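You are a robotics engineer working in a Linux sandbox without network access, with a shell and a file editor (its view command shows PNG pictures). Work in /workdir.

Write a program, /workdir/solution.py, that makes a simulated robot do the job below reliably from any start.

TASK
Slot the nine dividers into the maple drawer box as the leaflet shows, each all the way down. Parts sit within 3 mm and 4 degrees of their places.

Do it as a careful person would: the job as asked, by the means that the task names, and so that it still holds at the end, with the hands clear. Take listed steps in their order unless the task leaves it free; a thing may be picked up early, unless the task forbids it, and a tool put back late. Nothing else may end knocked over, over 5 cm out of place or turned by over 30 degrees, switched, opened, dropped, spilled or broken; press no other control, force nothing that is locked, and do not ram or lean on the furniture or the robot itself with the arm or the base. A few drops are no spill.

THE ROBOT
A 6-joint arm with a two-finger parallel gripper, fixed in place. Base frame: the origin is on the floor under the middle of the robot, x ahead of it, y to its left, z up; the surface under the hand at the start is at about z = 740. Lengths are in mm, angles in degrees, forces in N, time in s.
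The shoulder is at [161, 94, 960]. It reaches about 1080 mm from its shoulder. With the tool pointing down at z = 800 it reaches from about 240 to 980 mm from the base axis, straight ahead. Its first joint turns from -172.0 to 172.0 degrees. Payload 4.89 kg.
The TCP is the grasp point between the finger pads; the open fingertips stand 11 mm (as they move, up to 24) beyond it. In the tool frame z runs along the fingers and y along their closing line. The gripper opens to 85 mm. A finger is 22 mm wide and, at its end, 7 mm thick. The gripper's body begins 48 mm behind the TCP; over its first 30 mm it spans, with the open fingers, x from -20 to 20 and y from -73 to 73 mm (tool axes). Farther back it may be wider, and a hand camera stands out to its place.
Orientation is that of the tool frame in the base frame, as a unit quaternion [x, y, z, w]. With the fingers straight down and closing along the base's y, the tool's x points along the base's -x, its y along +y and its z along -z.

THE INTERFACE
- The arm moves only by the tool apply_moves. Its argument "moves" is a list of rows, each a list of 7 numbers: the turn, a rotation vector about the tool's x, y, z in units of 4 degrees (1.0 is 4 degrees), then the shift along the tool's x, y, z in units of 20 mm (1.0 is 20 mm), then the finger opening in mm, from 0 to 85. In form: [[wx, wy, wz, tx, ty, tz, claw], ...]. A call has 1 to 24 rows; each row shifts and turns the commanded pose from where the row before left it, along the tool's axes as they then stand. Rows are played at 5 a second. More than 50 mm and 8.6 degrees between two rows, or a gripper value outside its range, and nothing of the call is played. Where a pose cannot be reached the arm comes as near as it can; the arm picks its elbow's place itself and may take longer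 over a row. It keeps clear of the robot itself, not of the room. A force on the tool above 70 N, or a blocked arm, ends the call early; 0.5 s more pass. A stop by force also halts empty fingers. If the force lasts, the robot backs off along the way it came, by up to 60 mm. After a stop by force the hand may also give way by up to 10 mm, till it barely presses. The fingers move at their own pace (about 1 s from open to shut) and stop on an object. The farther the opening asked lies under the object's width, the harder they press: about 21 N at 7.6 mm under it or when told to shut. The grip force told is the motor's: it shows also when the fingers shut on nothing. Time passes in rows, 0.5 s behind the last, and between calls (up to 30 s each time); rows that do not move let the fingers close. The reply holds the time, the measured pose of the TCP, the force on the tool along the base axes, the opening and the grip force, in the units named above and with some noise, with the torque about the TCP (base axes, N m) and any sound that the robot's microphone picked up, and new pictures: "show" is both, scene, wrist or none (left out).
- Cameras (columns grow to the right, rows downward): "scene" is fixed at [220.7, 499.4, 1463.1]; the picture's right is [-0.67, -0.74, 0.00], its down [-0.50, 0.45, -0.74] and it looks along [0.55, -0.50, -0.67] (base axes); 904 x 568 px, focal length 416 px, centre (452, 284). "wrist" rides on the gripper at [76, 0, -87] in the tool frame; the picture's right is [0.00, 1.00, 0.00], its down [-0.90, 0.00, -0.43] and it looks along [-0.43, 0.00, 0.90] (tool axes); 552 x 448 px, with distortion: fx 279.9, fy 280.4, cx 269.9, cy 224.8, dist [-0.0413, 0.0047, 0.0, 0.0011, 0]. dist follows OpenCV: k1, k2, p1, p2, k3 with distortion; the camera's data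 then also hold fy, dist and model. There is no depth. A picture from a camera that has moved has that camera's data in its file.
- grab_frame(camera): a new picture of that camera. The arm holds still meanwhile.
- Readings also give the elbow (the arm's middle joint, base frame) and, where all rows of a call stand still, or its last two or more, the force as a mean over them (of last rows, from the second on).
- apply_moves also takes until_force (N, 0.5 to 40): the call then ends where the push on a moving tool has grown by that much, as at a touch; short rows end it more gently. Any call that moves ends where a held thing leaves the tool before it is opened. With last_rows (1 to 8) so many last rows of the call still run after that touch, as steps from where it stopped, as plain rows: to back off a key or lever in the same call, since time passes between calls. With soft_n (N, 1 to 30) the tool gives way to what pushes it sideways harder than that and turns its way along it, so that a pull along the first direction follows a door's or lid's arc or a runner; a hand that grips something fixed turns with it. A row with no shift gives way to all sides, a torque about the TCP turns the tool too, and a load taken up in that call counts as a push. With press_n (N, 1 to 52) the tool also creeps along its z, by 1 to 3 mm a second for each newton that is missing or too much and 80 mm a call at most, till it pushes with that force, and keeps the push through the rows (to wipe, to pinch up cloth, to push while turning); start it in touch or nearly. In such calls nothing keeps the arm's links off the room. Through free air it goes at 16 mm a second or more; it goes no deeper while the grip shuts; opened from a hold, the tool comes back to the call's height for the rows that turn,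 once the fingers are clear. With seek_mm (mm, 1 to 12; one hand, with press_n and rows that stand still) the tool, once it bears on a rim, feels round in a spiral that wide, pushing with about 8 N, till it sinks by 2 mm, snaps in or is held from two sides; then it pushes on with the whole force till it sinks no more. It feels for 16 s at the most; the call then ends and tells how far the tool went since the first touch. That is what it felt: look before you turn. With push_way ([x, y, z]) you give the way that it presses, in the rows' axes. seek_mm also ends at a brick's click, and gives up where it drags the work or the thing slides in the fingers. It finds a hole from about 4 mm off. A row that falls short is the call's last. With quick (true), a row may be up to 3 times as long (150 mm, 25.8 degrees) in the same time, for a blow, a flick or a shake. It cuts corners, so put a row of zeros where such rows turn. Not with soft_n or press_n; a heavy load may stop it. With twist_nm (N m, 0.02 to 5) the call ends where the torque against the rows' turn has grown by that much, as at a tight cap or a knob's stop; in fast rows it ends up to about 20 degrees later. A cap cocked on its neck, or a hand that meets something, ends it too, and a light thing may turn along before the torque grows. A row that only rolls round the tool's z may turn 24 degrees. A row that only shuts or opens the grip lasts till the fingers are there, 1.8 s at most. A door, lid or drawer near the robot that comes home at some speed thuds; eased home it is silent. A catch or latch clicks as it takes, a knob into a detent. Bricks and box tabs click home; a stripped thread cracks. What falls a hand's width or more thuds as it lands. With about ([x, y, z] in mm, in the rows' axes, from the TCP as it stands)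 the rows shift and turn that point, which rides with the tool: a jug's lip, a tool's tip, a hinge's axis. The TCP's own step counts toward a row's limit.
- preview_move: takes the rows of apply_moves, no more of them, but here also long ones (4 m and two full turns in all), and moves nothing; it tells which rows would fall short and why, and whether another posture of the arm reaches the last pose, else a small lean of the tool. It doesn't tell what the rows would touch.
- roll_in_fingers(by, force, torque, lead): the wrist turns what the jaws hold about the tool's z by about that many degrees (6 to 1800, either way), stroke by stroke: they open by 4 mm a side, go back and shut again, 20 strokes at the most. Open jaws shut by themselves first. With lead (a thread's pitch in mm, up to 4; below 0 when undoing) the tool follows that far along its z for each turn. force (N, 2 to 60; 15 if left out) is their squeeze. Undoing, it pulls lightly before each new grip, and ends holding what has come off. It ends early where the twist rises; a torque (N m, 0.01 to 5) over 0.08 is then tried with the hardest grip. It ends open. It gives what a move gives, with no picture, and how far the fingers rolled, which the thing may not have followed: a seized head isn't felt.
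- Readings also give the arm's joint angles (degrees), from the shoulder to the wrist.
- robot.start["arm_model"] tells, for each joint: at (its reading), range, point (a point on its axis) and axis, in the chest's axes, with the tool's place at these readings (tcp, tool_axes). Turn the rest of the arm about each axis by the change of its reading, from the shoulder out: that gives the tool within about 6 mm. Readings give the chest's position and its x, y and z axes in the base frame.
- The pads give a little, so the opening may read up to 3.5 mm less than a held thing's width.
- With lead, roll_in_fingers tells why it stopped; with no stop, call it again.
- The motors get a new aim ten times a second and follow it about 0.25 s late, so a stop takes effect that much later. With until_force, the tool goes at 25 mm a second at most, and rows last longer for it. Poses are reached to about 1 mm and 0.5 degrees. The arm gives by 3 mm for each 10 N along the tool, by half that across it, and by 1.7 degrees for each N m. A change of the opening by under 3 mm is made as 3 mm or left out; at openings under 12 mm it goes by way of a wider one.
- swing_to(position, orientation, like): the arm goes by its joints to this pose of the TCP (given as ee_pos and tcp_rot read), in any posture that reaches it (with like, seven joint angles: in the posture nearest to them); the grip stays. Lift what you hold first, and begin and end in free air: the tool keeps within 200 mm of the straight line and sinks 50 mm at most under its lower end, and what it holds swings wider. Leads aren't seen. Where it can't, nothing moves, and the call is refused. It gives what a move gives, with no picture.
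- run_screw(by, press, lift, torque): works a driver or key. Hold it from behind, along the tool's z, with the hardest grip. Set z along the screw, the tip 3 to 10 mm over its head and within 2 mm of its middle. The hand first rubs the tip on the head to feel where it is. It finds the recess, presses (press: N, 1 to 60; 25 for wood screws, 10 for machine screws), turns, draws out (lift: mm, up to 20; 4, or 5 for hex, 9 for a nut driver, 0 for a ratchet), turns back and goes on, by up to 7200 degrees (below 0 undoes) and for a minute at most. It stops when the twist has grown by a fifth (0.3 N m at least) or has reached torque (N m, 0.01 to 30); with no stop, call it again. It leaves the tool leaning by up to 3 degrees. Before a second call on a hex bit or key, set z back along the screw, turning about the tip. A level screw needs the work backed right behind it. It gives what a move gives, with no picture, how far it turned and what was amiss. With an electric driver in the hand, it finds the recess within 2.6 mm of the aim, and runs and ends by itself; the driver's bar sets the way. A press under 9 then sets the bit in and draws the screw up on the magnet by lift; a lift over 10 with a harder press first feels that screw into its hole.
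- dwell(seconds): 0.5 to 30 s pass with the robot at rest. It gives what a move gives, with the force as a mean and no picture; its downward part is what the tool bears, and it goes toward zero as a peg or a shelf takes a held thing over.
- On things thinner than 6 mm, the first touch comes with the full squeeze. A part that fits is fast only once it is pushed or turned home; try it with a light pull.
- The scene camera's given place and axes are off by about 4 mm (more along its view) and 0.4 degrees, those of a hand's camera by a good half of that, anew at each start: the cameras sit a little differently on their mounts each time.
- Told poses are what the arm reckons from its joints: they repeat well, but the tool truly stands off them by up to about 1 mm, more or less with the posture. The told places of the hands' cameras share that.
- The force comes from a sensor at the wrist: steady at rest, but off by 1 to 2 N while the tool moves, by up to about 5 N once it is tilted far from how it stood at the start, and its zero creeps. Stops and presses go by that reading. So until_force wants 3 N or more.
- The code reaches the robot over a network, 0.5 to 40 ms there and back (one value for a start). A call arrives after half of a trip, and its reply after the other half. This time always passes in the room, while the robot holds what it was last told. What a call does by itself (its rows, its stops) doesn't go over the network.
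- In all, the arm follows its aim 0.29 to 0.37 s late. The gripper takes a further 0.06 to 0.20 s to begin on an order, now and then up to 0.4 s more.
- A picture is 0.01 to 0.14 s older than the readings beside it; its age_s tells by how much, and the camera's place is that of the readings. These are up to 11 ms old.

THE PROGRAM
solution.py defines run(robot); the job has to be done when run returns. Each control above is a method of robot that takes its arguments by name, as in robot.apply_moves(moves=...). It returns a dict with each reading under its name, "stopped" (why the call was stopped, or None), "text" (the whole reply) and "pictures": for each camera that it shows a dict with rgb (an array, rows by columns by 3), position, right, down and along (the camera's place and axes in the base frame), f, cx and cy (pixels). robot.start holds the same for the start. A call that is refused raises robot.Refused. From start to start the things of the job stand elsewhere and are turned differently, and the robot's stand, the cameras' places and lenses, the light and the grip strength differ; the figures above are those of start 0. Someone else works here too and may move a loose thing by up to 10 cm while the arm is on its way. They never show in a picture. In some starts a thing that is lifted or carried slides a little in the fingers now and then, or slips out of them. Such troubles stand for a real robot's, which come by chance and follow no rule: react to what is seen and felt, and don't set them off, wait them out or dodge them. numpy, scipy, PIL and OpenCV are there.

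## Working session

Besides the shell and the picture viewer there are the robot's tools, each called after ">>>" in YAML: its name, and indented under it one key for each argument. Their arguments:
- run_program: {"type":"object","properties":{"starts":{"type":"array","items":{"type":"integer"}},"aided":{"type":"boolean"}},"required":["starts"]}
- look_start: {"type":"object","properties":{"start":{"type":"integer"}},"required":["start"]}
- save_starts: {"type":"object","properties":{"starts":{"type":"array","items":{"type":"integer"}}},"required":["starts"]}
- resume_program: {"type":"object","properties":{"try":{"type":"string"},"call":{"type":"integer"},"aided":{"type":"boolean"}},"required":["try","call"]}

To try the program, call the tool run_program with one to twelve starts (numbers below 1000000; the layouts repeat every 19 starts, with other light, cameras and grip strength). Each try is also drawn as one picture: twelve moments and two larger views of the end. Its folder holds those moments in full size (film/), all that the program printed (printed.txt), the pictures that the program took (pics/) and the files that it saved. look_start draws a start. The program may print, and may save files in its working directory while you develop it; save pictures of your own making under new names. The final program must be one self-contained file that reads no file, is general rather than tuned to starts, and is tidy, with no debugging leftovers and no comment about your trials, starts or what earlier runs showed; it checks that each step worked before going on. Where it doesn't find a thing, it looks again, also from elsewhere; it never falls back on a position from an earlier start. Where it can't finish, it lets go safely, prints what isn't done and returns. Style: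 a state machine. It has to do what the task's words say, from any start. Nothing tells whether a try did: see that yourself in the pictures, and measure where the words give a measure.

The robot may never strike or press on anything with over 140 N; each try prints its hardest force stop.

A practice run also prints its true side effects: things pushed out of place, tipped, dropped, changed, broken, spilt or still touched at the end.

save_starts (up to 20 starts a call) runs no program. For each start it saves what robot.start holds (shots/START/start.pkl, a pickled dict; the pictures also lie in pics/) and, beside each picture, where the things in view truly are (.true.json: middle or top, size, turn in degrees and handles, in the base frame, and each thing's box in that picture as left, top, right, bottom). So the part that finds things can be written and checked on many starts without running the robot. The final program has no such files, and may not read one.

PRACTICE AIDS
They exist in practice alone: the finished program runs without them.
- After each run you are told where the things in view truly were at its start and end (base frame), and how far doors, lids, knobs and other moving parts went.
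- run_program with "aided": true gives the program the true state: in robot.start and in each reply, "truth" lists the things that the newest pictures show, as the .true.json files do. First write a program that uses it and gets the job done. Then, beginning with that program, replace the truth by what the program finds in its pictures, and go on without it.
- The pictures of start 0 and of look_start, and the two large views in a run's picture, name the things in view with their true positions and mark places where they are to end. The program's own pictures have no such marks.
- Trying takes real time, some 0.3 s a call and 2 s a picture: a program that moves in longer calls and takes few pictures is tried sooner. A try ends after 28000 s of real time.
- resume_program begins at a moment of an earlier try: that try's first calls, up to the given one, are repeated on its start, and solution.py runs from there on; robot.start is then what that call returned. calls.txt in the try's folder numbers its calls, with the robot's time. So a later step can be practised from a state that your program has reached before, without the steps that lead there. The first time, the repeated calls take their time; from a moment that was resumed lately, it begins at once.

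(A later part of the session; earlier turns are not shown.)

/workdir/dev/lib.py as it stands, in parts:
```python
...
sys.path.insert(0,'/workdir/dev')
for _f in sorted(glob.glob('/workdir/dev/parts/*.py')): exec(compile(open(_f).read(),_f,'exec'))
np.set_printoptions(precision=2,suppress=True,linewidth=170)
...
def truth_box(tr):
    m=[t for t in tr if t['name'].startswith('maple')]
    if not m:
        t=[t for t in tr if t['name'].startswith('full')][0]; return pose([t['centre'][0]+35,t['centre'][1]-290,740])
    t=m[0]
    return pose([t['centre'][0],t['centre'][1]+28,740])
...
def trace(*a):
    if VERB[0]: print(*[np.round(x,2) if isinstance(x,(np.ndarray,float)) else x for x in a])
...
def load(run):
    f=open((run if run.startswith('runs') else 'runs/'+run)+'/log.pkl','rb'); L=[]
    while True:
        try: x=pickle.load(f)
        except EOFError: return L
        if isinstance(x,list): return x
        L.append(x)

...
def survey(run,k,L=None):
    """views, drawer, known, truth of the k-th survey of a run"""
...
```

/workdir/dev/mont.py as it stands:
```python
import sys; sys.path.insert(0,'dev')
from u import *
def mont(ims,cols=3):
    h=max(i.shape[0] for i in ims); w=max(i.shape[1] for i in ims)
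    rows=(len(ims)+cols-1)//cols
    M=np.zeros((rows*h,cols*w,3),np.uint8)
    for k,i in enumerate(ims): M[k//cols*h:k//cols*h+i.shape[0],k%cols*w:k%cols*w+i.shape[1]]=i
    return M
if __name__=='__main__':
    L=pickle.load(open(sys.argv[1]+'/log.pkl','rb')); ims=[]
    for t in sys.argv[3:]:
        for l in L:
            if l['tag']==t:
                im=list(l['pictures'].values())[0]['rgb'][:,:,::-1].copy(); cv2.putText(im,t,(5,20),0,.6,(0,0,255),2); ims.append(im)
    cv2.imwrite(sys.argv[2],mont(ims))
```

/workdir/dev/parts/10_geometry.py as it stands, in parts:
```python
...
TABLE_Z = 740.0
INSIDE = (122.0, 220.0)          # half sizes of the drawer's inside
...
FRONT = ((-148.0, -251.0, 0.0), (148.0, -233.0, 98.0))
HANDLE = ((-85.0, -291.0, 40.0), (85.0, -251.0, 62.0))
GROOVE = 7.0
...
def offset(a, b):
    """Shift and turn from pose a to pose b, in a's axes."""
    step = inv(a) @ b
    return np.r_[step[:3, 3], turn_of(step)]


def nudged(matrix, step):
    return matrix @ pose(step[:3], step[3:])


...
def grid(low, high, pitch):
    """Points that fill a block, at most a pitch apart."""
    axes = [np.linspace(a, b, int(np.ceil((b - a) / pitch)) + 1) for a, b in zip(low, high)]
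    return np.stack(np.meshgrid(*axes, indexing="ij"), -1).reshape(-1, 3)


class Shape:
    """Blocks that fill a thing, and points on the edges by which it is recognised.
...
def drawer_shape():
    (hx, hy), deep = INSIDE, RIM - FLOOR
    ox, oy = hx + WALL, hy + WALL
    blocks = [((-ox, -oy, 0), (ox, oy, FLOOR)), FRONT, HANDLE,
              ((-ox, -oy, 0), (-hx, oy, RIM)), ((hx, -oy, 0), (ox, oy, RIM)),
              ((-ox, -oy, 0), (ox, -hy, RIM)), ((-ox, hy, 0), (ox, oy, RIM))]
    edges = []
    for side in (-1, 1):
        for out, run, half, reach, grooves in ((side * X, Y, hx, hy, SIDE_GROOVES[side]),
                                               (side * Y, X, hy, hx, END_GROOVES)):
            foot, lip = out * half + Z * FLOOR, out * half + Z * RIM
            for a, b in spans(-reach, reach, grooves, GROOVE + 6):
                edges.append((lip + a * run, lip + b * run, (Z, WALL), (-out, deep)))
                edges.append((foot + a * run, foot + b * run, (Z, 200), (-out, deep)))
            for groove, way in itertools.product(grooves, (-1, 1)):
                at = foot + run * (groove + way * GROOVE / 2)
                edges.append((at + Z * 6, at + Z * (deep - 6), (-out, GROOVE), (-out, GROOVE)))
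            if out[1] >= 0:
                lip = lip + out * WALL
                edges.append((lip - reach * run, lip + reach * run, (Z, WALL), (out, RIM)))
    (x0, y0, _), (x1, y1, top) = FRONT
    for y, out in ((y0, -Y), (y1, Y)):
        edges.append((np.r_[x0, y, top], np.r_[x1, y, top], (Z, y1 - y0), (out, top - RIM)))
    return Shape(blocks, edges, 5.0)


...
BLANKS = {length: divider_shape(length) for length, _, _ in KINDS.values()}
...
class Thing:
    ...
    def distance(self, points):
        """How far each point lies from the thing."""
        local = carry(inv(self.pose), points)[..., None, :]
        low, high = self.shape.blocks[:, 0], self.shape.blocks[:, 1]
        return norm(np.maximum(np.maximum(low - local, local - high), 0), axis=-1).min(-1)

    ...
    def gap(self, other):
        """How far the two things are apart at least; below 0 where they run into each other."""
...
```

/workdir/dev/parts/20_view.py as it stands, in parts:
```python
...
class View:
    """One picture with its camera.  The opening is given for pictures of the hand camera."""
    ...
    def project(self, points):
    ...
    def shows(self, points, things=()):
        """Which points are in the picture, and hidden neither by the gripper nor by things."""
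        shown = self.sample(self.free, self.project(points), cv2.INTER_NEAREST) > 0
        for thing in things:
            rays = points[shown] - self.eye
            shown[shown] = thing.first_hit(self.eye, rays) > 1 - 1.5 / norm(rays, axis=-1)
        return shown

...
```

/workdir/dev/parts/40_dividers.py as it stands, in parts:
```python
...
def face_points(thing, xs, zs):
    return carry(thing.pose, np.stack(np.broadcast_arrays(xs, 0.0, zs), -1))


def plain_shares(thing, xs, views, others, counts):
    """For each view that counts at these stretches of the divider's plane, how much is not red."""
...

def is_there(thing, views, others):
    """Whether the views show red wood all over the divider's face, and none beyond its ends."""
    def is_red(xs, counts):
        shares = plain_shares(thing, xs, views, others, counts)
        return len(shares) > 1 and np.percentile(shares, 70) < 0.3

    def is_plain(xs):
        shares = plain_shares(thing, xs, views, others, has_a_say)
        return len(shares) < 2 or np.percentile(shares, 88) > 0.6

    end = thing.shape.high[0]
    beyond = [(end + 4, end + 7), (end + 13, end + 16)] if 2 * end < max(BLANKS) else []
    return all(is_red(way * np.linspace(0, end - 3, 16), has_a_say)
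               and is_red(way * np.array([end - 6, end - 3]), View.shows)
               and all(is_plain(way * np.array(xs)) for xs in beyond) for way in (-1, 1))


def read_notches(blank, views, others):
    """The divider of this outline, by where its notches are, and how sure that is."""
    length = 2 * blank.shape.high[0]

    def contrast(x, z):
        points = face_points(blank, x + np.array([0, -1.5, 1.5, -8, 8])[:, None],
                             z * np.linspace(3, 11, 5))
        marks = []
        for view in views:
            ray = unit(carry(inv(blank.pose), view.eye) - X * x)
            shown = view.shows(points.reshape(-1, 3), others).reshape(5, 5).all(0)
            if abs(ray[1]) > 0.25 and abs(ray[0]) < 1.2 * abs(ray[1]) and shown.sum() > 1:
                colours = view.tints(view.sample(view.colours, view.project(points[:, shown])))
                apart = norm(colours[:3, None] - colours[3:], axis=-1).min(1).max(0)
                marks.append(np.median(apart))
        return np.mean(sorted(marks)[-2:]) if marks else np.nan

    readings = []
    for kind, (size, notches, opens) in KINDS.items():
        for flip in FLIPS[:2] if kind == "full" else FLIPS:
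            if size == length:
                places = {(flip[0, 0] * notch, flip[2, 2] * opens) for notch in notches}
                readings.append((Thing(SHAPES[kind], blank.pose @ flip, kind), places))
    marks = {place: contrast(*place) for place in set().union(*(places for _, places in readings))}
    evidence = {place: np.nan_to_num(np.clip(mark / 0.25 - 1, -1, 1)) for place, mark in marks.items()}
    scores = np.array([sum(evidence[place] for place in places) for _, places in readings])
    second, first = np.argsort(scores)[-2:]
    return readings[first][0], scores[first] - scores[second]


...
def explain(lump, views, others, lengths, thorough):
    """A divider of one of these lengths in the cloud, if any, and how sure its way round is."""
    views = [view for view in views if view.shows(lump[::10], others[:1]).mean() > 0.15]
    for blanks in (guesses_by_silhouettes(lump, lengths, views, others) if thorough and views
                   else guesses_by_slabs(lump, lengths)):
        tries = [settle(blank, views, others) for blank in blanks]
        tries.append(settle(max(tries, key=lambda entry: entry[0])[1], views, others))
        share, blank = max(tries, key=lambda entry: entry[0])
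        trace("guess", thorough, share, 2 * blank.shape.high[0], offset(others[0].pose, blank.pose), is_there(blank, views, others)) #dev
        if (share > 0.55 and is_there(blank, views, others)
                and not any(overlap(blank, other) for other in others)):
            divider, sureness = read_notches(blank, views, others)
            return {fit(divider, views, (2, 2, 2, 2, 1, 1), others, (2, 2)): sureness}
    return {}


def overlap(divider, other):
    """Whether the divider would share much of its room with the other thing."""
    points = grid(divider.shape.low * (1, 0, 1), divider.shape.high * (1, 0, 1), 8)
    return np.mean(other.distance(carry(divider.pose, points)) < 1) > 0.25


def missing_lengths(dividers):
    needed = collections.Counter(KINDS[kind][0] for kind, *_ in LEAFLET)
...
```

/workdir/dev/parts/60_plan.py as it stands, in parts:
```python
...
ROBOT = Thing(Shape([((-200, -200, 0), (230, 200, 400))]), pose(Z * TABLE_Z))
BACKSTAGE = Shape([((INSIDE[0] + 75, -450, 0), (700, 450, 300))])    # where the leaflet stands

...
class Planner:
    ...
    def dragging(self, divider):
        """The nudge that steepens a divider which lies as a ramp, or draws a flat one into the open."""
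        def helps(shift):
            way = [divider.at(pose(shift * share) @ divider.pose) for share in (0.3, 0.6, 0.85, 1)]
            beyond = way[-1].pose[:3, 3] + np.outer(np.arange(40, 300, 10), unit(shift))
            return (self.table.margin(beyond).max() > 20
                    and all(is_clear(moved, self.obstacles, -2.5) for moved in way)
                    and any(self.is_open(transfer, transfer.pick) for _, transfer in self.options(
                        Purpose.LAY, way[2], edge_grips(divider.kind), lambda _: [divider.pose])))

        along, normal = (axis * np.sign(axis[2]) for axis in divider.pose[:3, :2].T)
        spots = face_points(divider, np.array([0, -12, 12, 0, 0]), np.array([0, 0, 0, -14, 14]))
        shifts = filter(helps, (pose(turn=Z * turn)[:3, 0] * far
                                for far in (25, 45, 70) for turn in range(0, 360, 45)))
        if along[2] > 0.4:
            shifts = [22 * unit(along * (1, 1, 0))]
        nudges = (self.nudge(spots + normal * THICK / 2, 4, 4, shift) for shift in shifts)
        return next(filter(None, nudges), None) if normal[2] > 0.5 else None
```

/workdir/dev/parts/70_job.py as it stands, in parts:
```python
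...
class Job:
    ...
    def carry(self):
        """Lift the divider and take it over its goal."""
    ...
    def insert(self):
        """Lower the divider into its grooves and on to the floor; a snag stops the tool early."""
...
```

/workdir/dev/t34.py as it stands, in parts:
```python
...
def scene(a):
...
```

View /workdir/v/t.png

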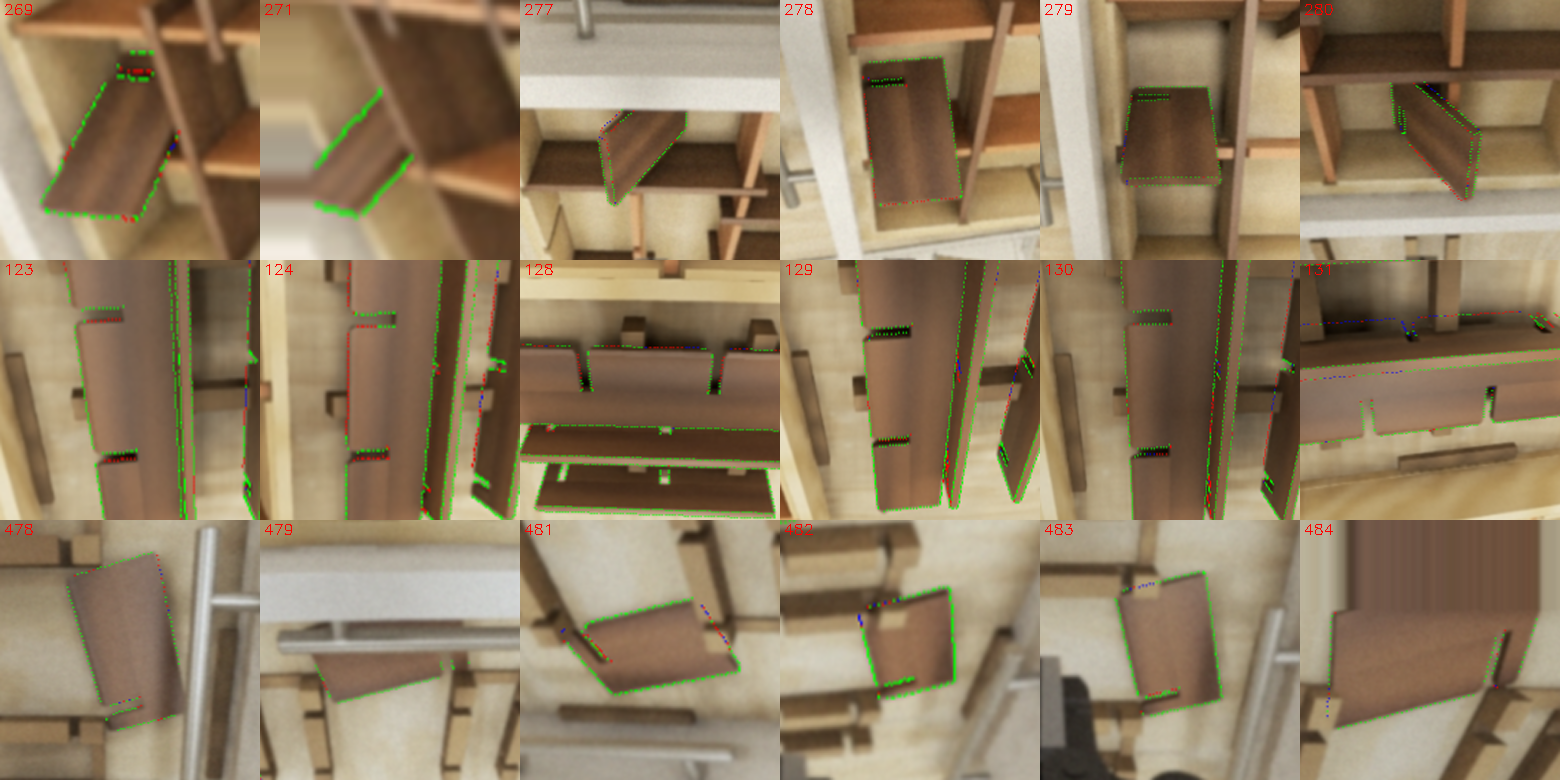

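```bash
cd /workdir; export OMP_NUM_THREADS=1 OPENBLAS_NUM_THREADS=1; python3 - <<'E'
import sys; sys.path.insert(0,'dev')
from lib import *
for k in range(19):
    tr=json.load(open(glob.glob(f'shots/{k}/pics/*scene.true.json')[0])); tr=tr if isinstance(tr,list) else tr['things']
    B=truth_box(tr)
    for t in tr:
        if 'divider' not in t['name'] and 'maple' not in t['name']: print(k,t['name'],np.array(t['centre'])-B[:3,3],t['size'],t['yaw'],t.get('tilt'),np.array(t['foot_top_z'])-740)
for s in range(501,513):
    L=load(f'019_start{s}'); O=None; lf=None
    for n,kw,r in L[:40]:
        for t in r.get('truth',[]):
            if 'maple' in t['name']: O=truth_box([t])[:3,3]
            elif 'divider' not in t['name']: lf=t
    if lf: print(s,lf['name'],np.array(lf['centre'])-O,lf['size'],lf['yaw'],lf.get('tilt'),np.array(lf['foot_top_z'])-740)
    L=None
E
```

```text
501 leaflet [301.  83. 133.] [420.0, 193.0, 265.0] -95.0 0 [  0. 265.]
502 leaflet [294. -81. 133.] [420.0, 193.0, 265.0] -82.0 0 [  0. 265.]
503 leaflet [ 322. -119.  133.] [420.0, 193.0, 265.0] -103.0 0 [  0. 265.]
504 leaflet [288.  68. 133.] [420.0, 193.0, 265.0] -85.0 0 [  0. 265.]
505 leaflet [360.  80. 133.] [420.0, 193.0, 265.0] -93.0 0 [  0. 265.]
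506 leaflet [ 357. -136.  133.] [420.0, 193.0, 265.0] -96.0 0 [  0. 265.]
507 leaflet [358. -32. 133.] [420.0, 193.0, 265.0] -93.0 0 [  0. 265.]
508 leaflet [323. 107. 133.] [420.0, 193.0, 265.0] -98.0 0 [  0. 265.]
509 leaflet [331.  15. 133.] [420.0, 193.0, 265.0] -86.0 0 [  0. 265.]
510 leaflet [ 355. -112.  133.] [420.0, 193.0, 265.0] -87.0 0 [  0. 265.]
511 leaflet [ 339. -133.  133.] [420.0, 193.0, 265.0] -79.0 0 [  0. 265.]
512 leaflet [382.  44. 133.] [420.0, 193.0, 265.0] -86.0 0 [  0. 265.]
```

View /workdir/runs/019_start504/film.png

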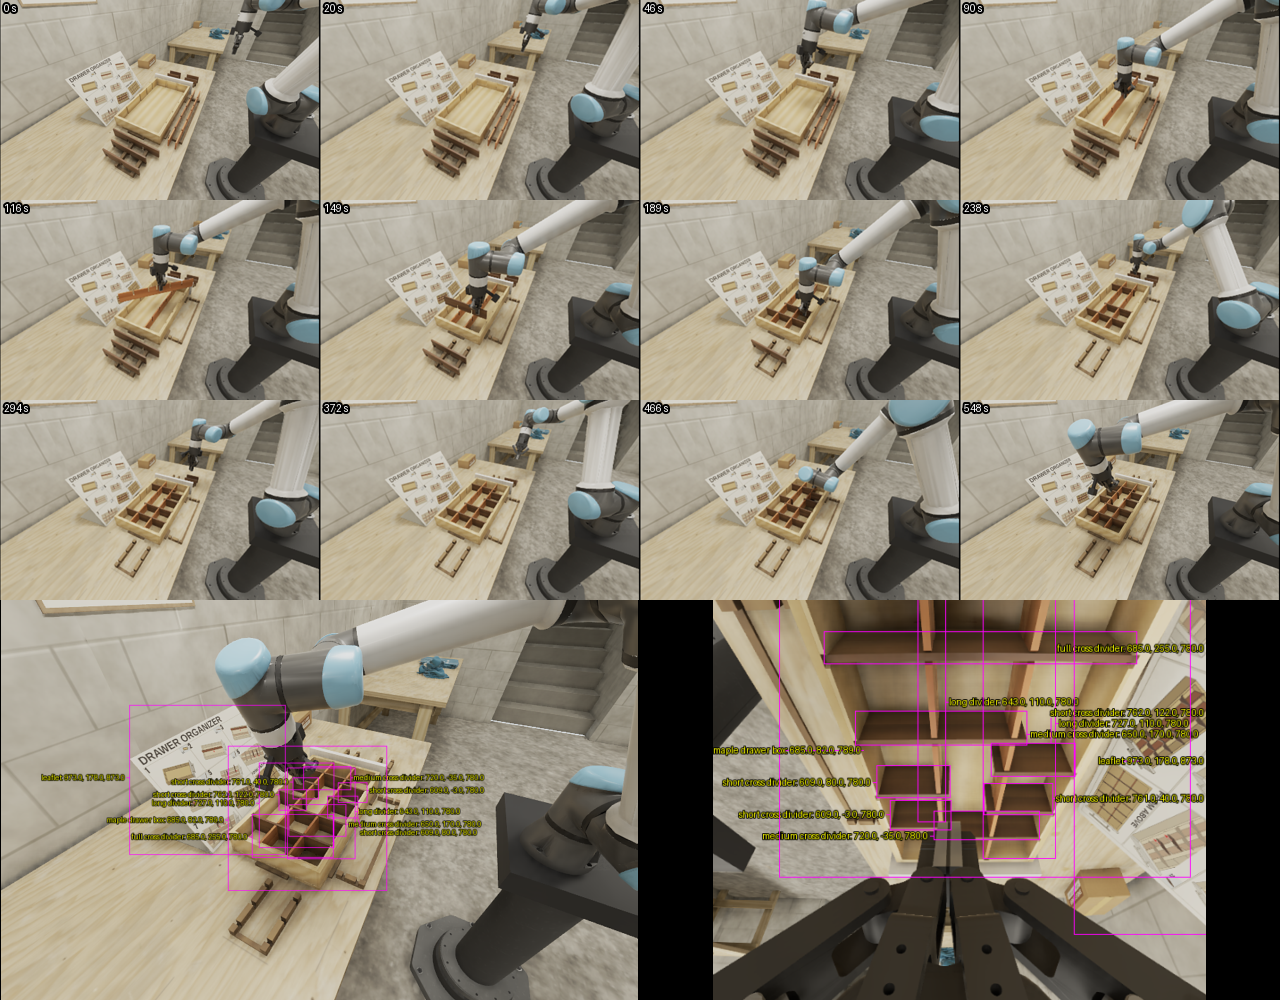

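```bash
cd /workdir; export OMP_NUM_THREADS=1 OPENBLAS_NUM_THREADS=1; python3 dev/t30.py 019_start506:8 019_start506:9 019_start506:11 019_start502:8 016_start209:11 -v | sed 's/  */ /g' | cut -c1-150
```

```text
guess False 0.78 97.0 [ -14.5 -179.23 48.26 -41.75 -101.03 -101.82] False
guess False 0.78 97.0 [ -14.49 -179.23 48.25 -41.75 -101.05 -101.82] False
guess False 0.77 97.0 [ -14.42 -179.25 48.12 85.6 34.39 -35. ] False
guess True 0.78 97.0 [ -14.49 -179.23 48.24 -41.74 -101.04 -101.83] False
guess True 0.78 97.0 [ -14.49 -179.22 48.25 -41.75 -101.04 -101.82] False
guess True 0.77 97.0 [ -14.43 -179.23 48.15 85.53 34.36 -35.03] False
guess True 0.78 97.0 [ -14.49 -179.23 48.24 -84.67 34.98 34.25] False
019_start506 8 14 views 8 + 0 MISSING 4 s [(3165, array([ -9., -181., 40.]))]
guess False 0.3 97.0 [ -28.74 -176.51 21.88 -73.36 -62.7 -76.84] False
guess False 0.53 97.0 [ -5.47 -200.05 13.22 70.32 -70.62 -68.24] False
guess False 0.78 97.0 [ -14.49 -178.96 48.39 -41.63 -101.11 -101.64] False
guess True 0.78 97.0 [ -14.49 -178.96 48.39 -41.63 -101.11 -101.63] False
guess True 0.76 97.0 [ -14.47 -178.94 48.37 85.32 34.49 -34.93] False
guess True 0.78 97.0 [ -14.49 -178.96 48.39 -84.79 34.91 34.38] False
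guess True 0.76 97.0 [ -14.47 -178.94 48.38 40.99 -101.4 100.92] False
019_start506 9 42 views 8 + 0 MISSING 7 s [(4793, array([ -12., -179., 38.]))]
guess False 0.79 97.0 [ -14.5 -178.91 48.38 -41.67 -100.88 -101.91] False
guess False 0.32 97.0 [ -24.69 -175.26 27.39 -64.65 -73.87 -76.16] False
guess False 0.26 97.0 [ -12.24 -164.17 47.48 -10.45 -101.08 -0.59] False
guess True 0.77 97.0 [ -14.47 -178.89 48.35 40.87 -101.6 100.71] False
guess True 0.77 97.0 [ -14.47 -178.88 48.35 40.87 -101.59 100.72] False
guess True 0.57 97.0 [ 1.64 -179.02 31.99 85.79 35.05 -35.84] False
guess True 0.64 97.0 [ -2.45 -178.96 36.1 41.51 -101.21 99.89] False
019_start506 11 18 views 8 + 0 MISSING 5 s [(4984, array([ -12., -179., 40.]))]
guess False 0.47 97.0 [205.81 -82.32 63.2 40.58 -20.77 -89.92] False
guess False 0.53 97.0 [228.29 -78.24 32.6 11.86 5.29 -91.78] False
guess False 0.56 97.0 [214.93 -88.88 33.96 -9.62 30.45 -83.24] False
guess False 0.28 97.0 [ 31.44 -283.72 75.18 -160.47 4.68 -6.24] False
guess True 0.42 97.0 [ 255.2 -88.3 19.64 55.72 -109.87 87.7 ] False
guess True 0.49 97.0 [243.48 -88.73 35.57 -19.33 -41.1 82.53] False
guess True 0.87 97.0 [ 18.85 -273.98 57.2 22.81 -38.53 -8.16] False
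guess True 0.87 97.0 [ 18.85 -273.99 57.21 22.8 -38.52 -8.16] False
guess True 0.52 97.0 [244.17 -79.88 36.91 -20.07 -39.7 81.82] False
guess True 0.42 97.0 [245.08 -81.99 36.95 40.43 -29.46 -91.01] False
guess True 0.83 97.0 [ 18.82 -273.96 57.23 -148.17 11.17 -52.54] False
guess True 0.74 97.0 [ 47.66 -272.88 54.47 12.53 -126.88 -26.65] False
019_start502 8 46 views 8 + 0 MISSING 11 s [(1230, array([220., -84., 52.])), (676, array([ 30., -283., 78.]))]
guess False 0.39 97.0 [ 5.27 -193.44 22.33 -63.82 76.17 -64.47] False
guess False 0.3 97.0 [ 5.71 -165.46 38.9 1.44 84.48 -6.71] False
guess False 0.85 97.0 [ 4.14 -180.16 45.62 96.89 -45.94 -97.05] False
guess False 0.33 97.0 [ -87.26 -407.5 13.56 -2.47 0.36 -89.98] False
guess False 0.5 97.0 [-23.88 345.37 5.6 18.73 -19.24 -88.93] False
guess True 0.6 97.0 [ 4.17 -194.83 33.44 -39.63 -83.31 40.08] False
guess True 0.84 97.0 [ 4.14 -180.15 45.62 -39.57 -83.44 39.7 ] False
guess True 0.53 97.0 [ 4.24 -199.82 29.57 -39.31 84.19 -37.28] False
guess True 0.85 97.0 [ 4.12 -180.17 45.62 -39.7 83.57 -39.63] False
016_start209 11 50 views 8 + 0 MISSING 13 s [(5102, array([ 3., -179., 35.])), (235, array([ -90., -399., 10.])), (201, array([-21., 316., 10.]))]
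```

```bash
cd /workdir; export OMP_NUM_THREADS=1 OPENBLAS_NUM_THREADS=1; cat > dev/t35.py <<'E'
from lib import *
for a,o in (('019_start506:8',[ -14.49,-179.23,48.24,-41.74,-101.04,-101.83]),('019_start506:11',[ -14.49,-178.96,48.39,-41.63,-101.11,-101.63]),('019_start502:8',[ 18.85,-273.98,57.2,22.81,-38.53,-8.16]),('019_start502:7',[ 18.85,-273.98,57.2,22.81,-38.53,-8.16]),('016_start209:11',[ 4.14,-180.15,45.62,-39.57,-83.44,39.7 ])):
    run,k=a.split(':'); views=None; views,dr,known,truth=survey(run,int(k)); b=Thing(BLANKS[97.],nudged(dr.pose,np.array(o))); others=[dr,*known]; end=48.5
    print(a)
    for way in (-1,1):
        f=lambda xs,c: np.sort(plain_shares(b,way*np.array(xs),views,others,c)).round(1)
        print(' ',way,'z',round(carry(b.pose,X*way*end)[2]-740),'half',f(np.linspace(0,end-3,16),has_a_say),'\n     end',f([end-6,end-3],View.shows),'\n     beyond',f((end+4,end+7),has_a_say),f((end+13,end+16),has_a_say))
E
python3 dev/t35.py | sed 's/  */ /g'
```

```text
019_start506:8
 -1 z 14 half [0. 0. 0. 0. 0. 0. 0.] 
 end [0. 0. 0. 0. 0. 0. 0.] 
 beyond [0. 0. 0. 0.2 0.2] []
 1 z 82 half [0. 0. 0. 0. 0. 0.] 
 end [0. 0. 0. 0. 0. 0. 0. 0. 0.] 
 beyond [0.1 0.5 0.8 1. ] [0.2 1. 1. 1. 1. ]
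019_start506:11
 -1 z 14 half [0. 0. 0. 0. 0. 0. 0. 0. 0. 0. 0.] 
 end [0. 0. 0. 0. 0. 0. 0. 0. 0. 0. 0.] 
 beyond [0. 0. 0. 0. 0. 0. 0.2 0.6] []
 1 z 82 half [0. 0. 0. 0. 0. 0. 0. 0. 0. 0.] 
 end [0. 0. 0. 0. 0. 0. 0. 0. 0. 0. 0. 0. 0.] 
 beyond [0.1 0.5 0.8 1. 1. 1. 1. ] [0.2 1. 1. 1. 1. 1. 1. 1. ]
019_start502:8
 -1 z 29 half [] 
 end [] 
 beyond [1. 1.] [1. 1.]
 1 z 85 half [0. 0. 0. 0. 0. 0. 0. 0. 0. 0. 0. 0.1 0.1 0.1 0.1 0.1] 
 end [0. 0. 0. 0. 0. 0. 0. 0. 0. 0. 0. 0. 0. 0. 0. 0. 0.1] 
 beyond [0.3 0.5 0.5 0.6 1. 1. 1. 1. 1. 1. 1. 1. 1. 1. 1. 1. 1. ] [0.6 0.9 1. 1. 1. 1. 1. 1. 1. 1. 1. 1. 1. 1. 1. 1. ]
019_start502:7
 -1 z 29 half [] 
 end [] 
 beyond [] []
 1 z 85 half [0. 0. 0. 0. 0.1 0.1 0.1] 
 end [0. 0. 0. 0. 0. 0. 0.1] 
 beyond [0.5 1. 1. 1. 1. 1. 1. ] [1. 1. 1. 1. 1. 1.]
016_start209:11
 -1 z 14 half [0. 0. 0. 0. 0. 0. 0. 0. 0. 0. 0. 0. 0.1] 
 end [0. 0. 0. 0. 0. 0. 0. 0. 0. 0.1 0.1] 
 beyond [0. 0. 0. 0.] []
 1 z 76 half [0. 0. 0. 0. 0. 0. 0. 0. 0.] 
 end [0. 0. 0. 0. 0. 0. 0. 0. 0. 0. 0. 0. 0. 0. 0. 0. 0.] 
 beyond [0. 1. 1. 1. 1. 1. 1.] [0. 0.8 1. 1. 1. 1. 1. ]
```

```bash
cd /workdir; grep -n -B14 -A12 "== TAKE_BACK 0" runs/019_start509/trace.txt | sed 's/array//g; s/  */ /g' | cut -c1-170 | grep -v "^[0-9]*- \(short\|medium\|full\)"; echo; grep -n -B7 -A12 "^in 55" runs/019_start511/trace.txt | sed 's/  */ /g' | cut -c1-170;  echo; grep -n -B7 -A12 "^in 31" runs/019_start510/trace.txt | sed 's/  */ /g' | cut -c1-170
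```

```text
71-== LOCATE 0 83.1
72-locate [ 0.67 4.85 0.11 -0.08 0.06 -0. ] 0.79 0.67 0.89
73-== GRASP 0 104.7
74-at pick [ 0.1 -0.72 -0.18 0.12 -0.16 0.13] [0.82 0.54 0.41] None
75-grasp 6.0 [4.43 0.87 0.47]
76-== CARRY 0 111.1
77-borne True [608.6 58.1 904.5] 6.0 None []
78-held [-1.09 -0.43 -1.07 -0.02 -0.13 0.12] 0.18 6.0 | err [ 0.7 -2.5 0.3] rise 3/5 yaw -90.0 tilt 1
79-borne True [609.2 57.6 924.4] 6.0 None []
80-held [-1.07 -0.1 -1.17 0. -0.16 0.3 ] 0.2 6.0 | err [ 0.2 -1.9 1.1] rise 3/6 yaw -90.0 tilt 1
81-borne True [609.1 57.5 944.5] 6.0 None []
82-held [-1.08 -0.08 -0.87 0.05 -0.06 0.29] 0.19 6.0 | err [-0. -2. 1.2] rise 2/6 yaw -90.0 tilt 1
83-borne True [608.8 58.1 964.5] 6.0 None []
84-held [-0.98 -0.19 -1.23 0.07 -0.27 0.45] 0.24 6.0 | err [ 0.6 -2.7 1. ] rise 4/6 yaw -90.0 tilt 1
85:== TAKE_BACK 0 118.7
86-== SET_DOWN 0 124.1
87-down 0.2 [0.2 0.7 1.4] stopped in row 5: the force on the tool 
88-== RELEASE 0 130.8
89-== LOOK_ROUND 0 135.3
90-drawer [784.61 59.89 739.56 0. 0. -0.05] [ 1.32 -0.8 -0.04 -0.14 -0.18 -0.29] 14
91-== SURVEY 0 181.7
92-guess False 0.76 446.0 [-173.14 -0.49 33.33 0.24 -0.27 -90.09] True
93-guess False 0.78 250.0 [-35.23 289.9 33.36 0.35 -0.34 179.96] True
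94-guess False 0.48 97.0 [ 52.98 -387.05 11.56 8.58 120.92 -125.63] False
95-guess False 0.38 181.0 [ 86.41 -355.31 21.15 -0.2 120.31 -133.07] False
96-guess False 0.53 97.0 [ 54.47 -387.4 0.61 -4.75 -127.68 -123.8 ] False
97-guess False 0.43 181.0 [ 96.03 -371.56 0.05 -3.5 -130.28 -121.76] False

83-held [ 0. 0.01 -0.14 -0.03 -0.03 0. ] 1.17 6.1 | err [ 0.1 -0.6 -0.3] rise 0/0 yaw 0.0 tilt 0
84-drawer [-0.08 0.12 0.19 0.01 -0. 0.03] 0.99
85-misses [ 0.57 0.49 17.63 0.57 0.23 17.99]
86-held [-0.02 0. -0.09 -0.02 -0.01 -0. ] 1.16 6.1 | err [ 0.3 -0.6 -0.2] rise 1/0 yaw 0.0 tilt 0
87-drawer [-0.27 0.04 0.02 -0. -0. -0.01] 1.0
88-misses [0.27 0.34 0.37 0.27 0.4 0.15]
89-== INSERT 2 151.1
90:in 55.48 [ 0.6 0.2 -1.1] stopped in row 4: the force on the tool 
91-borne True [807.8 205.1 873.7] 6.1 None []
92-held [ 0.02 0.01 -0.16 -0.02 0.2 -0.01] 1.13 6.1 | err [ 0.7 -0.1 -0.6] rise 1/3 yaw 0.0 tilt 1
93-== ALIGN 2 153.7
94-held [-0.03 -0.01 0.09 -0.01 0.07 0. ] 1.16 6.1 | err [ 0.7 -0.1 -0.5] rise 2/3 yaw 0.0 tilt 1
95-drawer [-0.28 0.17 -0.21 -0. -0. -0.02] 1.0
96-misses [ 1.3 0.11 11.86 1.31 0.07 10.18]
97-held [ 0.03 -0.02 0.17 -0.01 0.03 0.01] 1.13 6.1 | err [ 0.3 -0.2 -0.5] rise 1/2 yaw 0.0 tilt 0
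98-drawer [-0.16 0.01 0.02 -0. 0.01 -0.02] 1.0
99-misses [0.24 0.06 1.18 0.24 0.07 0.31]
100-== INSERT 2 157.8
101-in -0.42 [-0.68 0.36 3.36] None
102-== RELEASE 2 162.8

144-held [ 1.19 0.02 -0.98 -0.01 -1.57 -0.04] 0.9 6.0 | err [-0.7 1. -3.1] rise 5/0 yaw -180.0 tilt 0
145-drawer [-0.25 0.05 -0.09 0.02 -0.01 -0.03] 0.94
146-misses [2.78 0.63 2.58 2.69 0.03 2.96]
147-held [-0.44 0.02 -0.22 0.03 0.14 0.02] 0.91 6.0 | err [-0.1 0.4 -3. ] rise 0/6 yaw -180.0 tilt 2
148-drawer [-0.08 -0.03 0. 0.04 -0.04 -0.04] 0.93
149-misses [0.64 0.07 1.24 0.64 0.14 1.01]
150-== INSERT 4 266.0
151:in 31.75 [-4.3 -0.4 2. ] stopped in row 6: the force on the tool 
152-borne True [677.6 -34.9 898.9] 6.0 None []
153-held [ 0. -0.04 7. -0.03 9.21 0.01] 0.97 6.0 | err [ 0.5 0.6 -3.3] rise 29/29 yaw -180.0 tilt 10
154-== ALIGN 4 270.9
155-held [ 0. -0. 0.01 0.01 0. 0.01] 0.98 6.0 | err [ 0.5 0.6 -3.3] rise 29/29 yaw -180.0 tilt 10
156-drawer [-0.01 0.14 -0.14 0.03 -0.01 -0.03] 0.94
157-misses [ 4.62 0.38 55.94 6.97 0.16 26.87]
158-held [-0.07 0. 1.31 -0.02 0.34 -0.01] 1.0 6.0 | err [-0.3 0.2 -1.4] rise 1/1 yaw -180.0 tilt 0
159-drawer [ 0.07 0.48 -0.07 0.02 -0.02 -0.02] 0.87
160-misses [1.16 0.09 1.75 1.16 0.14 0.34]
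161-== INSERT 4 275.4
162-in -1.34 [-0.68 0.57 4.98] stopped in row 13: the force on the tool
163-== RELEASE 4 280.1
```

```bash
cd /workdir; export OMP_NUM_THREADS=1 OPENBLAS_NUM_THREADS=1; cat > dev/t36.py <<'E'
from lib import *
views,dr,known,truth=survey('019_start509',24)
B=[((-80,-290,43),(80,-278,55)),((-52,-278,45),(-44,-251,53)),((44,-278,45),(52,-251,53))]
if len(sys.argv)>1: B=eval(sys.argv[1])
c=carry(dr.pose,(0,-275,50)); ims=[]
for v in views:
    if v.shows(c[None])[0] and norm(v.eye-c)<400:
        s=4; im=cv2.resize(np.clip(v.colours[:,:,::-1],0,255).astype(np.uint8),None,fx=s,fy=s,interpolation=cv2.INTER_CUBIC)
        for lo,hi in B:
            m=np.add(lo,hi)/2; ax=np.argmax(np.subtract(hi,lo))
            for e in (lo,hi):
                p=m.copy(); p[ax]=e[ax]; q=(v.project(carry(dr.pose,p))+.5)*s-.5; cv2.circle(im,(int(q[0]),int(q[1])),3,(0,0,255),-1)
        u=(v.project(c)+.5)*s; h=int(105*280/norm(v.eye-c)*s)
        im=cv2.resize(cv2.getRectSubPix(im,(2*h,2*h),tuple(map(float,u))),(390,390),interpolation=cv2.INTER_AREA); ims.append(im)
cv2.imwrite('v/t.png',mont(ims[:8],4))
E
python3 dev/t36.py
```

```text
(no output)
```

View /workdir/v/t.png

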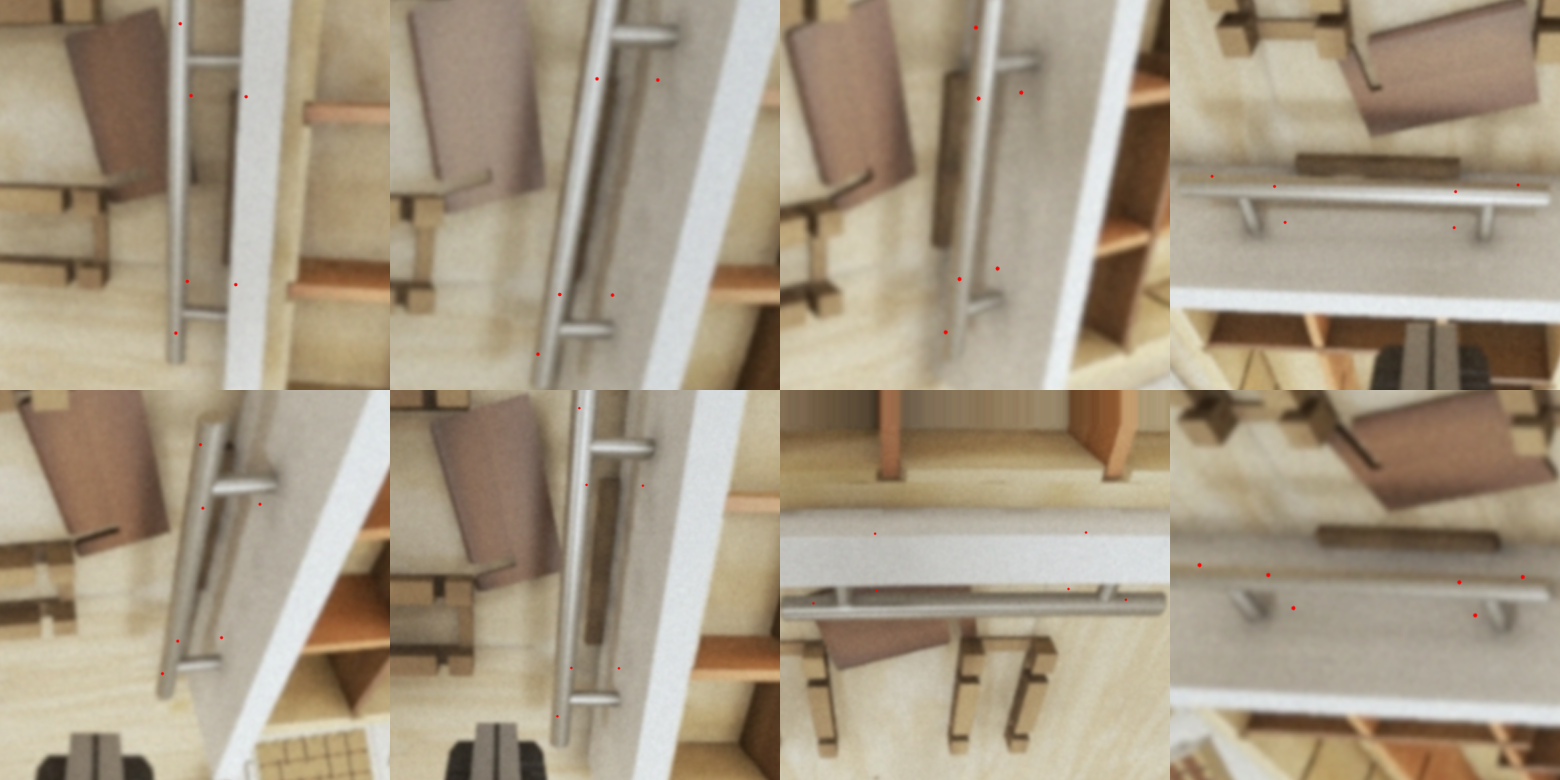

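```bash
cd /workdir; export OMP_NUM_THREADS=1 OPENBLAS_NUM_THREADS=1; python3 dev/t36.py "[((-94,-289,53),(94,-279,63)),((-68,-279,54),(-60,-251,62)),((60,-279,54),(68,-251,62)),((-50,-262,9),(50,-252,11))]"
```

```text
(no output)
```

View /workdir/v/t.png

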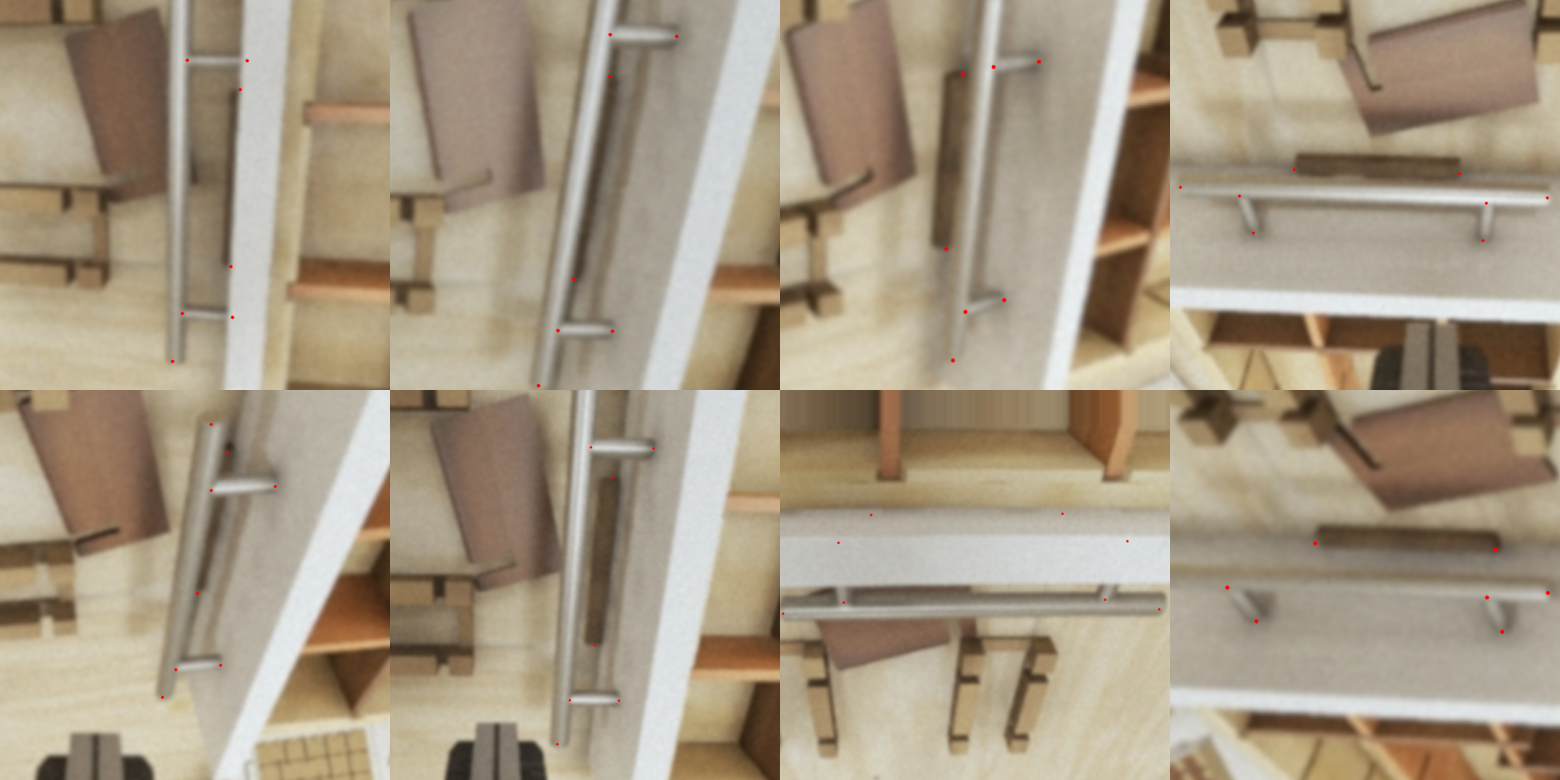

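```bash
cd /workdir; export OMP_NUM_THREADS=1 OPENBLAS_NUM_THREADS=1; cp -r dev/parts dev/parts_v019
cat > dev/ed.py <<'E'
def ed(name,*pairs):
    p='/workdir/dev/parts/'+name+'.py'; s=open(p).read()
    for a,b in zip(pairs[::2],pairs[1::2]):
        assert s.count(a)==1,(name,s.count(a),a)
        s=s.replace(a,b)
    open(p,'w').write(s)
E
python3 - <<'E'
import sys; sys.path.insert(0,'dev')
from ed import ed
ed('10_geometry',
"HANDLE = ((-85.0, -291.0, 40.0), (85.0, -251.0, 62.0))",
"""HANDLE = (((-95, -289, 53), (95, -279, 63)),
          ((-68, -279, 54), (-60, -251, 62)), ((60, -279, 54), (68, -251, 62)))""",
"FRONT, HANDLE,","FRONT, *HANDLE,")
ed('60_plan',
"BACKSTAGE = Shape([((INSIDE[0] + 75, -450, 0), (700, 450, 300))])    # where the leaflet stands",
"""# behind the drawer, where the leaflet stands and leans back
BACKSTAGE = Shape([((197, -450, 0), (700, 450, 170)), ((250, -450, 170), (700, 450, 300))])""",
"""        spots = face_points(divider, np.array([0, -12, 12, 0, 0]), np.array([0, 0, 0, -14, 14]))
""",
"""        xs = divider.shape.high[0] * np.array([0, -0.25, 0.25, 0, 0, -0.75, 0.75])
        spots = face_points(divider, xs, np.array([0, 0, 0, -14, 14, 0, 0]))
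""")
s=open('dev/parts/40_dividers.py').read()
a=s.index('def is_there('); b=s.index('def read_notches(')
ed('40_dividers',s[a:b],'''def is_red(thing, xs, views, others, counts=has_a_say):
    """Whether the views show red wood at these stretches of the divider's face."""
    shares = plain_shares(thing, xs, views, others, counts)
    return len(shares) > 1 and np.percentile(shares, 70) < 0.3


def is_whole(thing, views, others):
    """Whether the views show red wood up to both ends of the divider, and none beyond them."""
    def is_plain(xs):
        shares = plain_shares(thing, xs, views, others, has_a_say)
        return len(shares) < 2 or np.percentile(shares, 88) > 0.6

    end = thing.shape.high[0]
    beyond = [(end + 4, end + 7), (end + 13, end + 16)] if 2 * end < max(BLANKS) else []
    return all(is_red(thing, way * np.linspace(0, end - 3, 16), views, others)
               and is_red(thing, way * np.array([end - 6, end - 3]), views, others, View.shows)
               and all(is_plain(way * np.array(xs)) for xs in beyond) for way in (-1, 1))


def has_place(divider, drawer, *others):
    """Whether the divider keeps out of the table, the drawer and the other dividers."""
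    points = grid(divider.shape.low * (1, 0, 1), divider.shape.high * (1, 0, 1), 8)
    points = carry(divider.pose, points)
    return (divider.lowest > TABLE_Z - 5 and divider.gap(drawer) > -6
            and all(np.mean(other.distance(points) < 1) < 0.25 for other in others))


''',
'''        trace("guess", thorough, share, 2 * blank.shape.high[0], offset(others[0].pose, blank.pose), is_there(blank, views, others)) #dev
        if (share > 0.55 and is_there(blank, views, others)
                and not any(overlap(blank, other) for other in others)):
''','''        face = np.linspace(-0.95, 0.95, 32) * blank.shape.high[0]
        trace("guess", thorough, share, 2 * blank.shape.high[0], offset(others[0].pose, blank.pose), is_whole(blank, views, others), is_red(blank, face, views, others), has_place(blank, *others), len(lengths)) #dev
        if has_place(blank, *others) and (
                share > 0.55 and is_whole(blank, views, others)
                or share > 0.72 and len(lengths) == 1 and is_red(blank, face, views, others)):
''',
'''def overlap(divider, other):
    """Whether the divider would share much of its room with the other thing."""
    points = grid(divider.shape.low * (1, 0, 1), divider.shape.high * (1, 0, 1), 8)
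    return np.mean(other.distance(carry(divider.pose, points)) < 1) > 0.25


''','')
E
rm -f v/scene_019_start512*; python3 dev/t30.py 019_start506:8 019_start506:9 019_start506:10 019_start506:11 019_start502:7 019_start502:8 016_start209:11 | sed 's/array//g; s/  */ /g' | cut -c1-200; python3 dev/t34.py 019_start510:13 019_start512:6 019_start506:11 019_start502:8 2>&1 | sed 's/array//g; s/  */ /g'
```

```text
019_start506 8 14 views 8 + 1 OK 1 s [('short', ([ -14., -179., 48., -42., -101., -102.]), np.float64(1.0))] 
019_start506 9 42 views 8 + 1 OK 2 s [('short', ([ -14., -179., 48., -42., -101., -101.]), np.float64(1.0))] 
019_start506 10 14 views 8 + 1 OK 1 s [('short', ([ -15., -179., 48., -42., -101., -102.]), np.float64(0.7))] 
019_start506 11 18 views 8 + 1 OK 1 s [('short', ([ -14., -179., 48., -42., -101., -102.]), np.float64(1.0))] 
019_start502 7 14 views 8 + 0 MISSING 7 s [(1729, ([218., -84., 54.])), (924, ([ 24., -282., 75.]))]
019_start502 8 46 views 8 + 0 MISSING 12 s [(1250, ([ 18., -279., 65.])), (1230, ([220., -84., 52.]))]
016_start209 11 50 views 8 + 1 OK 3 s [('short', ([ 4., -180., 46., -40., 84., -40.]), np.float32(1.6))] 
019_start510:13 short [ 29. -190. 56. -53. 90. 91.] axes [-0.49 -0. -0.87 -0.87 -0.01 0.49 -0.01 1. 0. ] way [0. 0. 1.] spots [([-189., 343., 90.]), ([-189., 373., 90.]), ([-189., 402., 90.])]
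 outline {'up': 746, 'hand': 152, 'ok': 54}
 edge {'hand': 432, 'up': 1080}
 scoop {'up': 14}
 STA-48/60/b28/150,0/118/r36 [-189. 343. 28. 0. -0. -90.] 1 s
019_start512:6 full [ -31. 308. 25. -0. -127. -127.] axes [-1. -0. 0. 0. 0. 1. -0. 1. -0.] way [0. 0. 1.] spots [([-70., 491., 0.]), ([-40., 491., 0.]), ([-10., 491., 0.])]
 outline {'up': 1604}
 edge {'hand': 1596, 'up': 1596}
 scoop {'hand': 38}
 NONE None (([-61.97, 308.44, 52.17]), ([-25., 0., 0.])) 20 s
019_start506:11 short [ -14. -179. 48. -42. -101. -102.] axes [-0.72 0. 0.7 0.7 -0.01 0.71 0.01 1. 0.01] way [0. 0. 1.] spots [([-191., 342., 90.]), ([ -99., -551., 90.]), ([ -69., -521., 0.])]
 outline {'up': 746, 'hand': 206}
 edge {'hand': 626, 'up': 864, 'ok': 11, 'reach': 11}
 scoop {'up': 14}
 LAY45/-16/b28/0,0/118/r46 [ -50. -238. 101. -0. 127. 127.] 2 s
```

```bash
cd /workdir; export OMP_NUM_THREADS=1 OPENBLAS_NUM_THREADS=1; python3 dev/t30.py 019_start502:7 019_start502:8 -v | sed 's/array//g; s/  */ /g' | cut -c1-200
```

```text
guess False 0.52 97.0 [ 217.09 -101.57 45.65 57.88 -5.58 -78.26] False False True 1
guess False 0.51 97.0 [ 225.43 -78.76 69.95 -126.16 122.71 24.76] False False True 1
guess False 0.58 97.0 [218.84 -88.18 32.12 -2.56 23.01 -86.58] False False False 1
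guess False 0.82 97.0 [ 18.77 -274.08 56.79 22.61 -38.31 -8.22] True True False 1
guess True 0.44 97.0 [ 223.71 -59.15 46.78 13.38 -48.26 -101.57] False False True 1
guess True 0.37 97.0 [226.17 -91.94 47.18 104.65 94.12 67.43] False False True 1
guess True 0.82 97.0 [ 18.77 -274.08 56.79 22.63 -38.31 -8.2 ] True True False 1
guess True 0.81 97.0 [ 18.7 -274.07 56.78 10.5 138.77 28.89] True True False 1
guess True 0.56 97.0 [232.62 -96.16 42.13 -9.16 -90.15 79.77] False True True 1
guess True 0.5 97.0 [ 225.95 -106.14 44.4 -16.3 -81.95 77.44] False False True 1
guess True 0.82 97.0 [ 18.78 -274.08 56.8 -56.14 -33.14 159.14] True True False 1
guess True 0.82 97.0 [ 18.77 -274.08 56.8 -56.13 -33.14 159.15] True True False 1
019_start502 7 14 views 8 + 0 MISSING 6 s [(1729, ([218., -84., 54.])), (924, ([ 24., -282., 75.]))]
guess False 0.81 97.0 [ 18.84 -274.02 57.2 -56.43 -33.28 159.04] False True False 1
guess False 0.48 97.0 [206.37 -81.94 62.75 41.37 -20.73 -89.57] False False True 1
guess False 0.53 97.0 [228.27 -78.21 32.63 12. 5.39 -91.64] False False True 1
guess False 0.54 97.0 [ 216.49 -88.51 33.31 -106.37 -113.32 8.15] False False True 1
guess True 0.78 97.0 [ 18.78 -274.02 57.22 10.46 138.45 28.95] False True False 1
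guess True 0.82 97.0 [ 18.84 -274.02 57.2 -56.42 -33.27 159.04] False True False 1
guess True 0.52 97.0 [244.15 -79.55 37.01 -19.72 -40.15 82.05] False False True 1
guess True 0.4 97.0 [248.16 -54.63 25.51 97.23 67.1 -25.31] False False False 1
guess True 0.78 97.0 [ 18.79 -274.03 57.22 -148.32 11.2 -52.54] False True False 1
guess True 0.69 97.0 [ 47.58 -273.33 54.17 21.66 50.42 9.94] False True False 1
guess True 0.5 97.0 [242.56 -89.95 35.99 112.51 104.4 49.76] False False True 1
guess True 0.36 97.0 [234.35 -48.19 49.32 -13.92 -47.83 89.56] False False True 1
019_start502 8 46 views 8 + 0 MISSING 12 s [(1250, ([ 18., -279., 65.])), (1230, ([220., -84., 52.]))]
```

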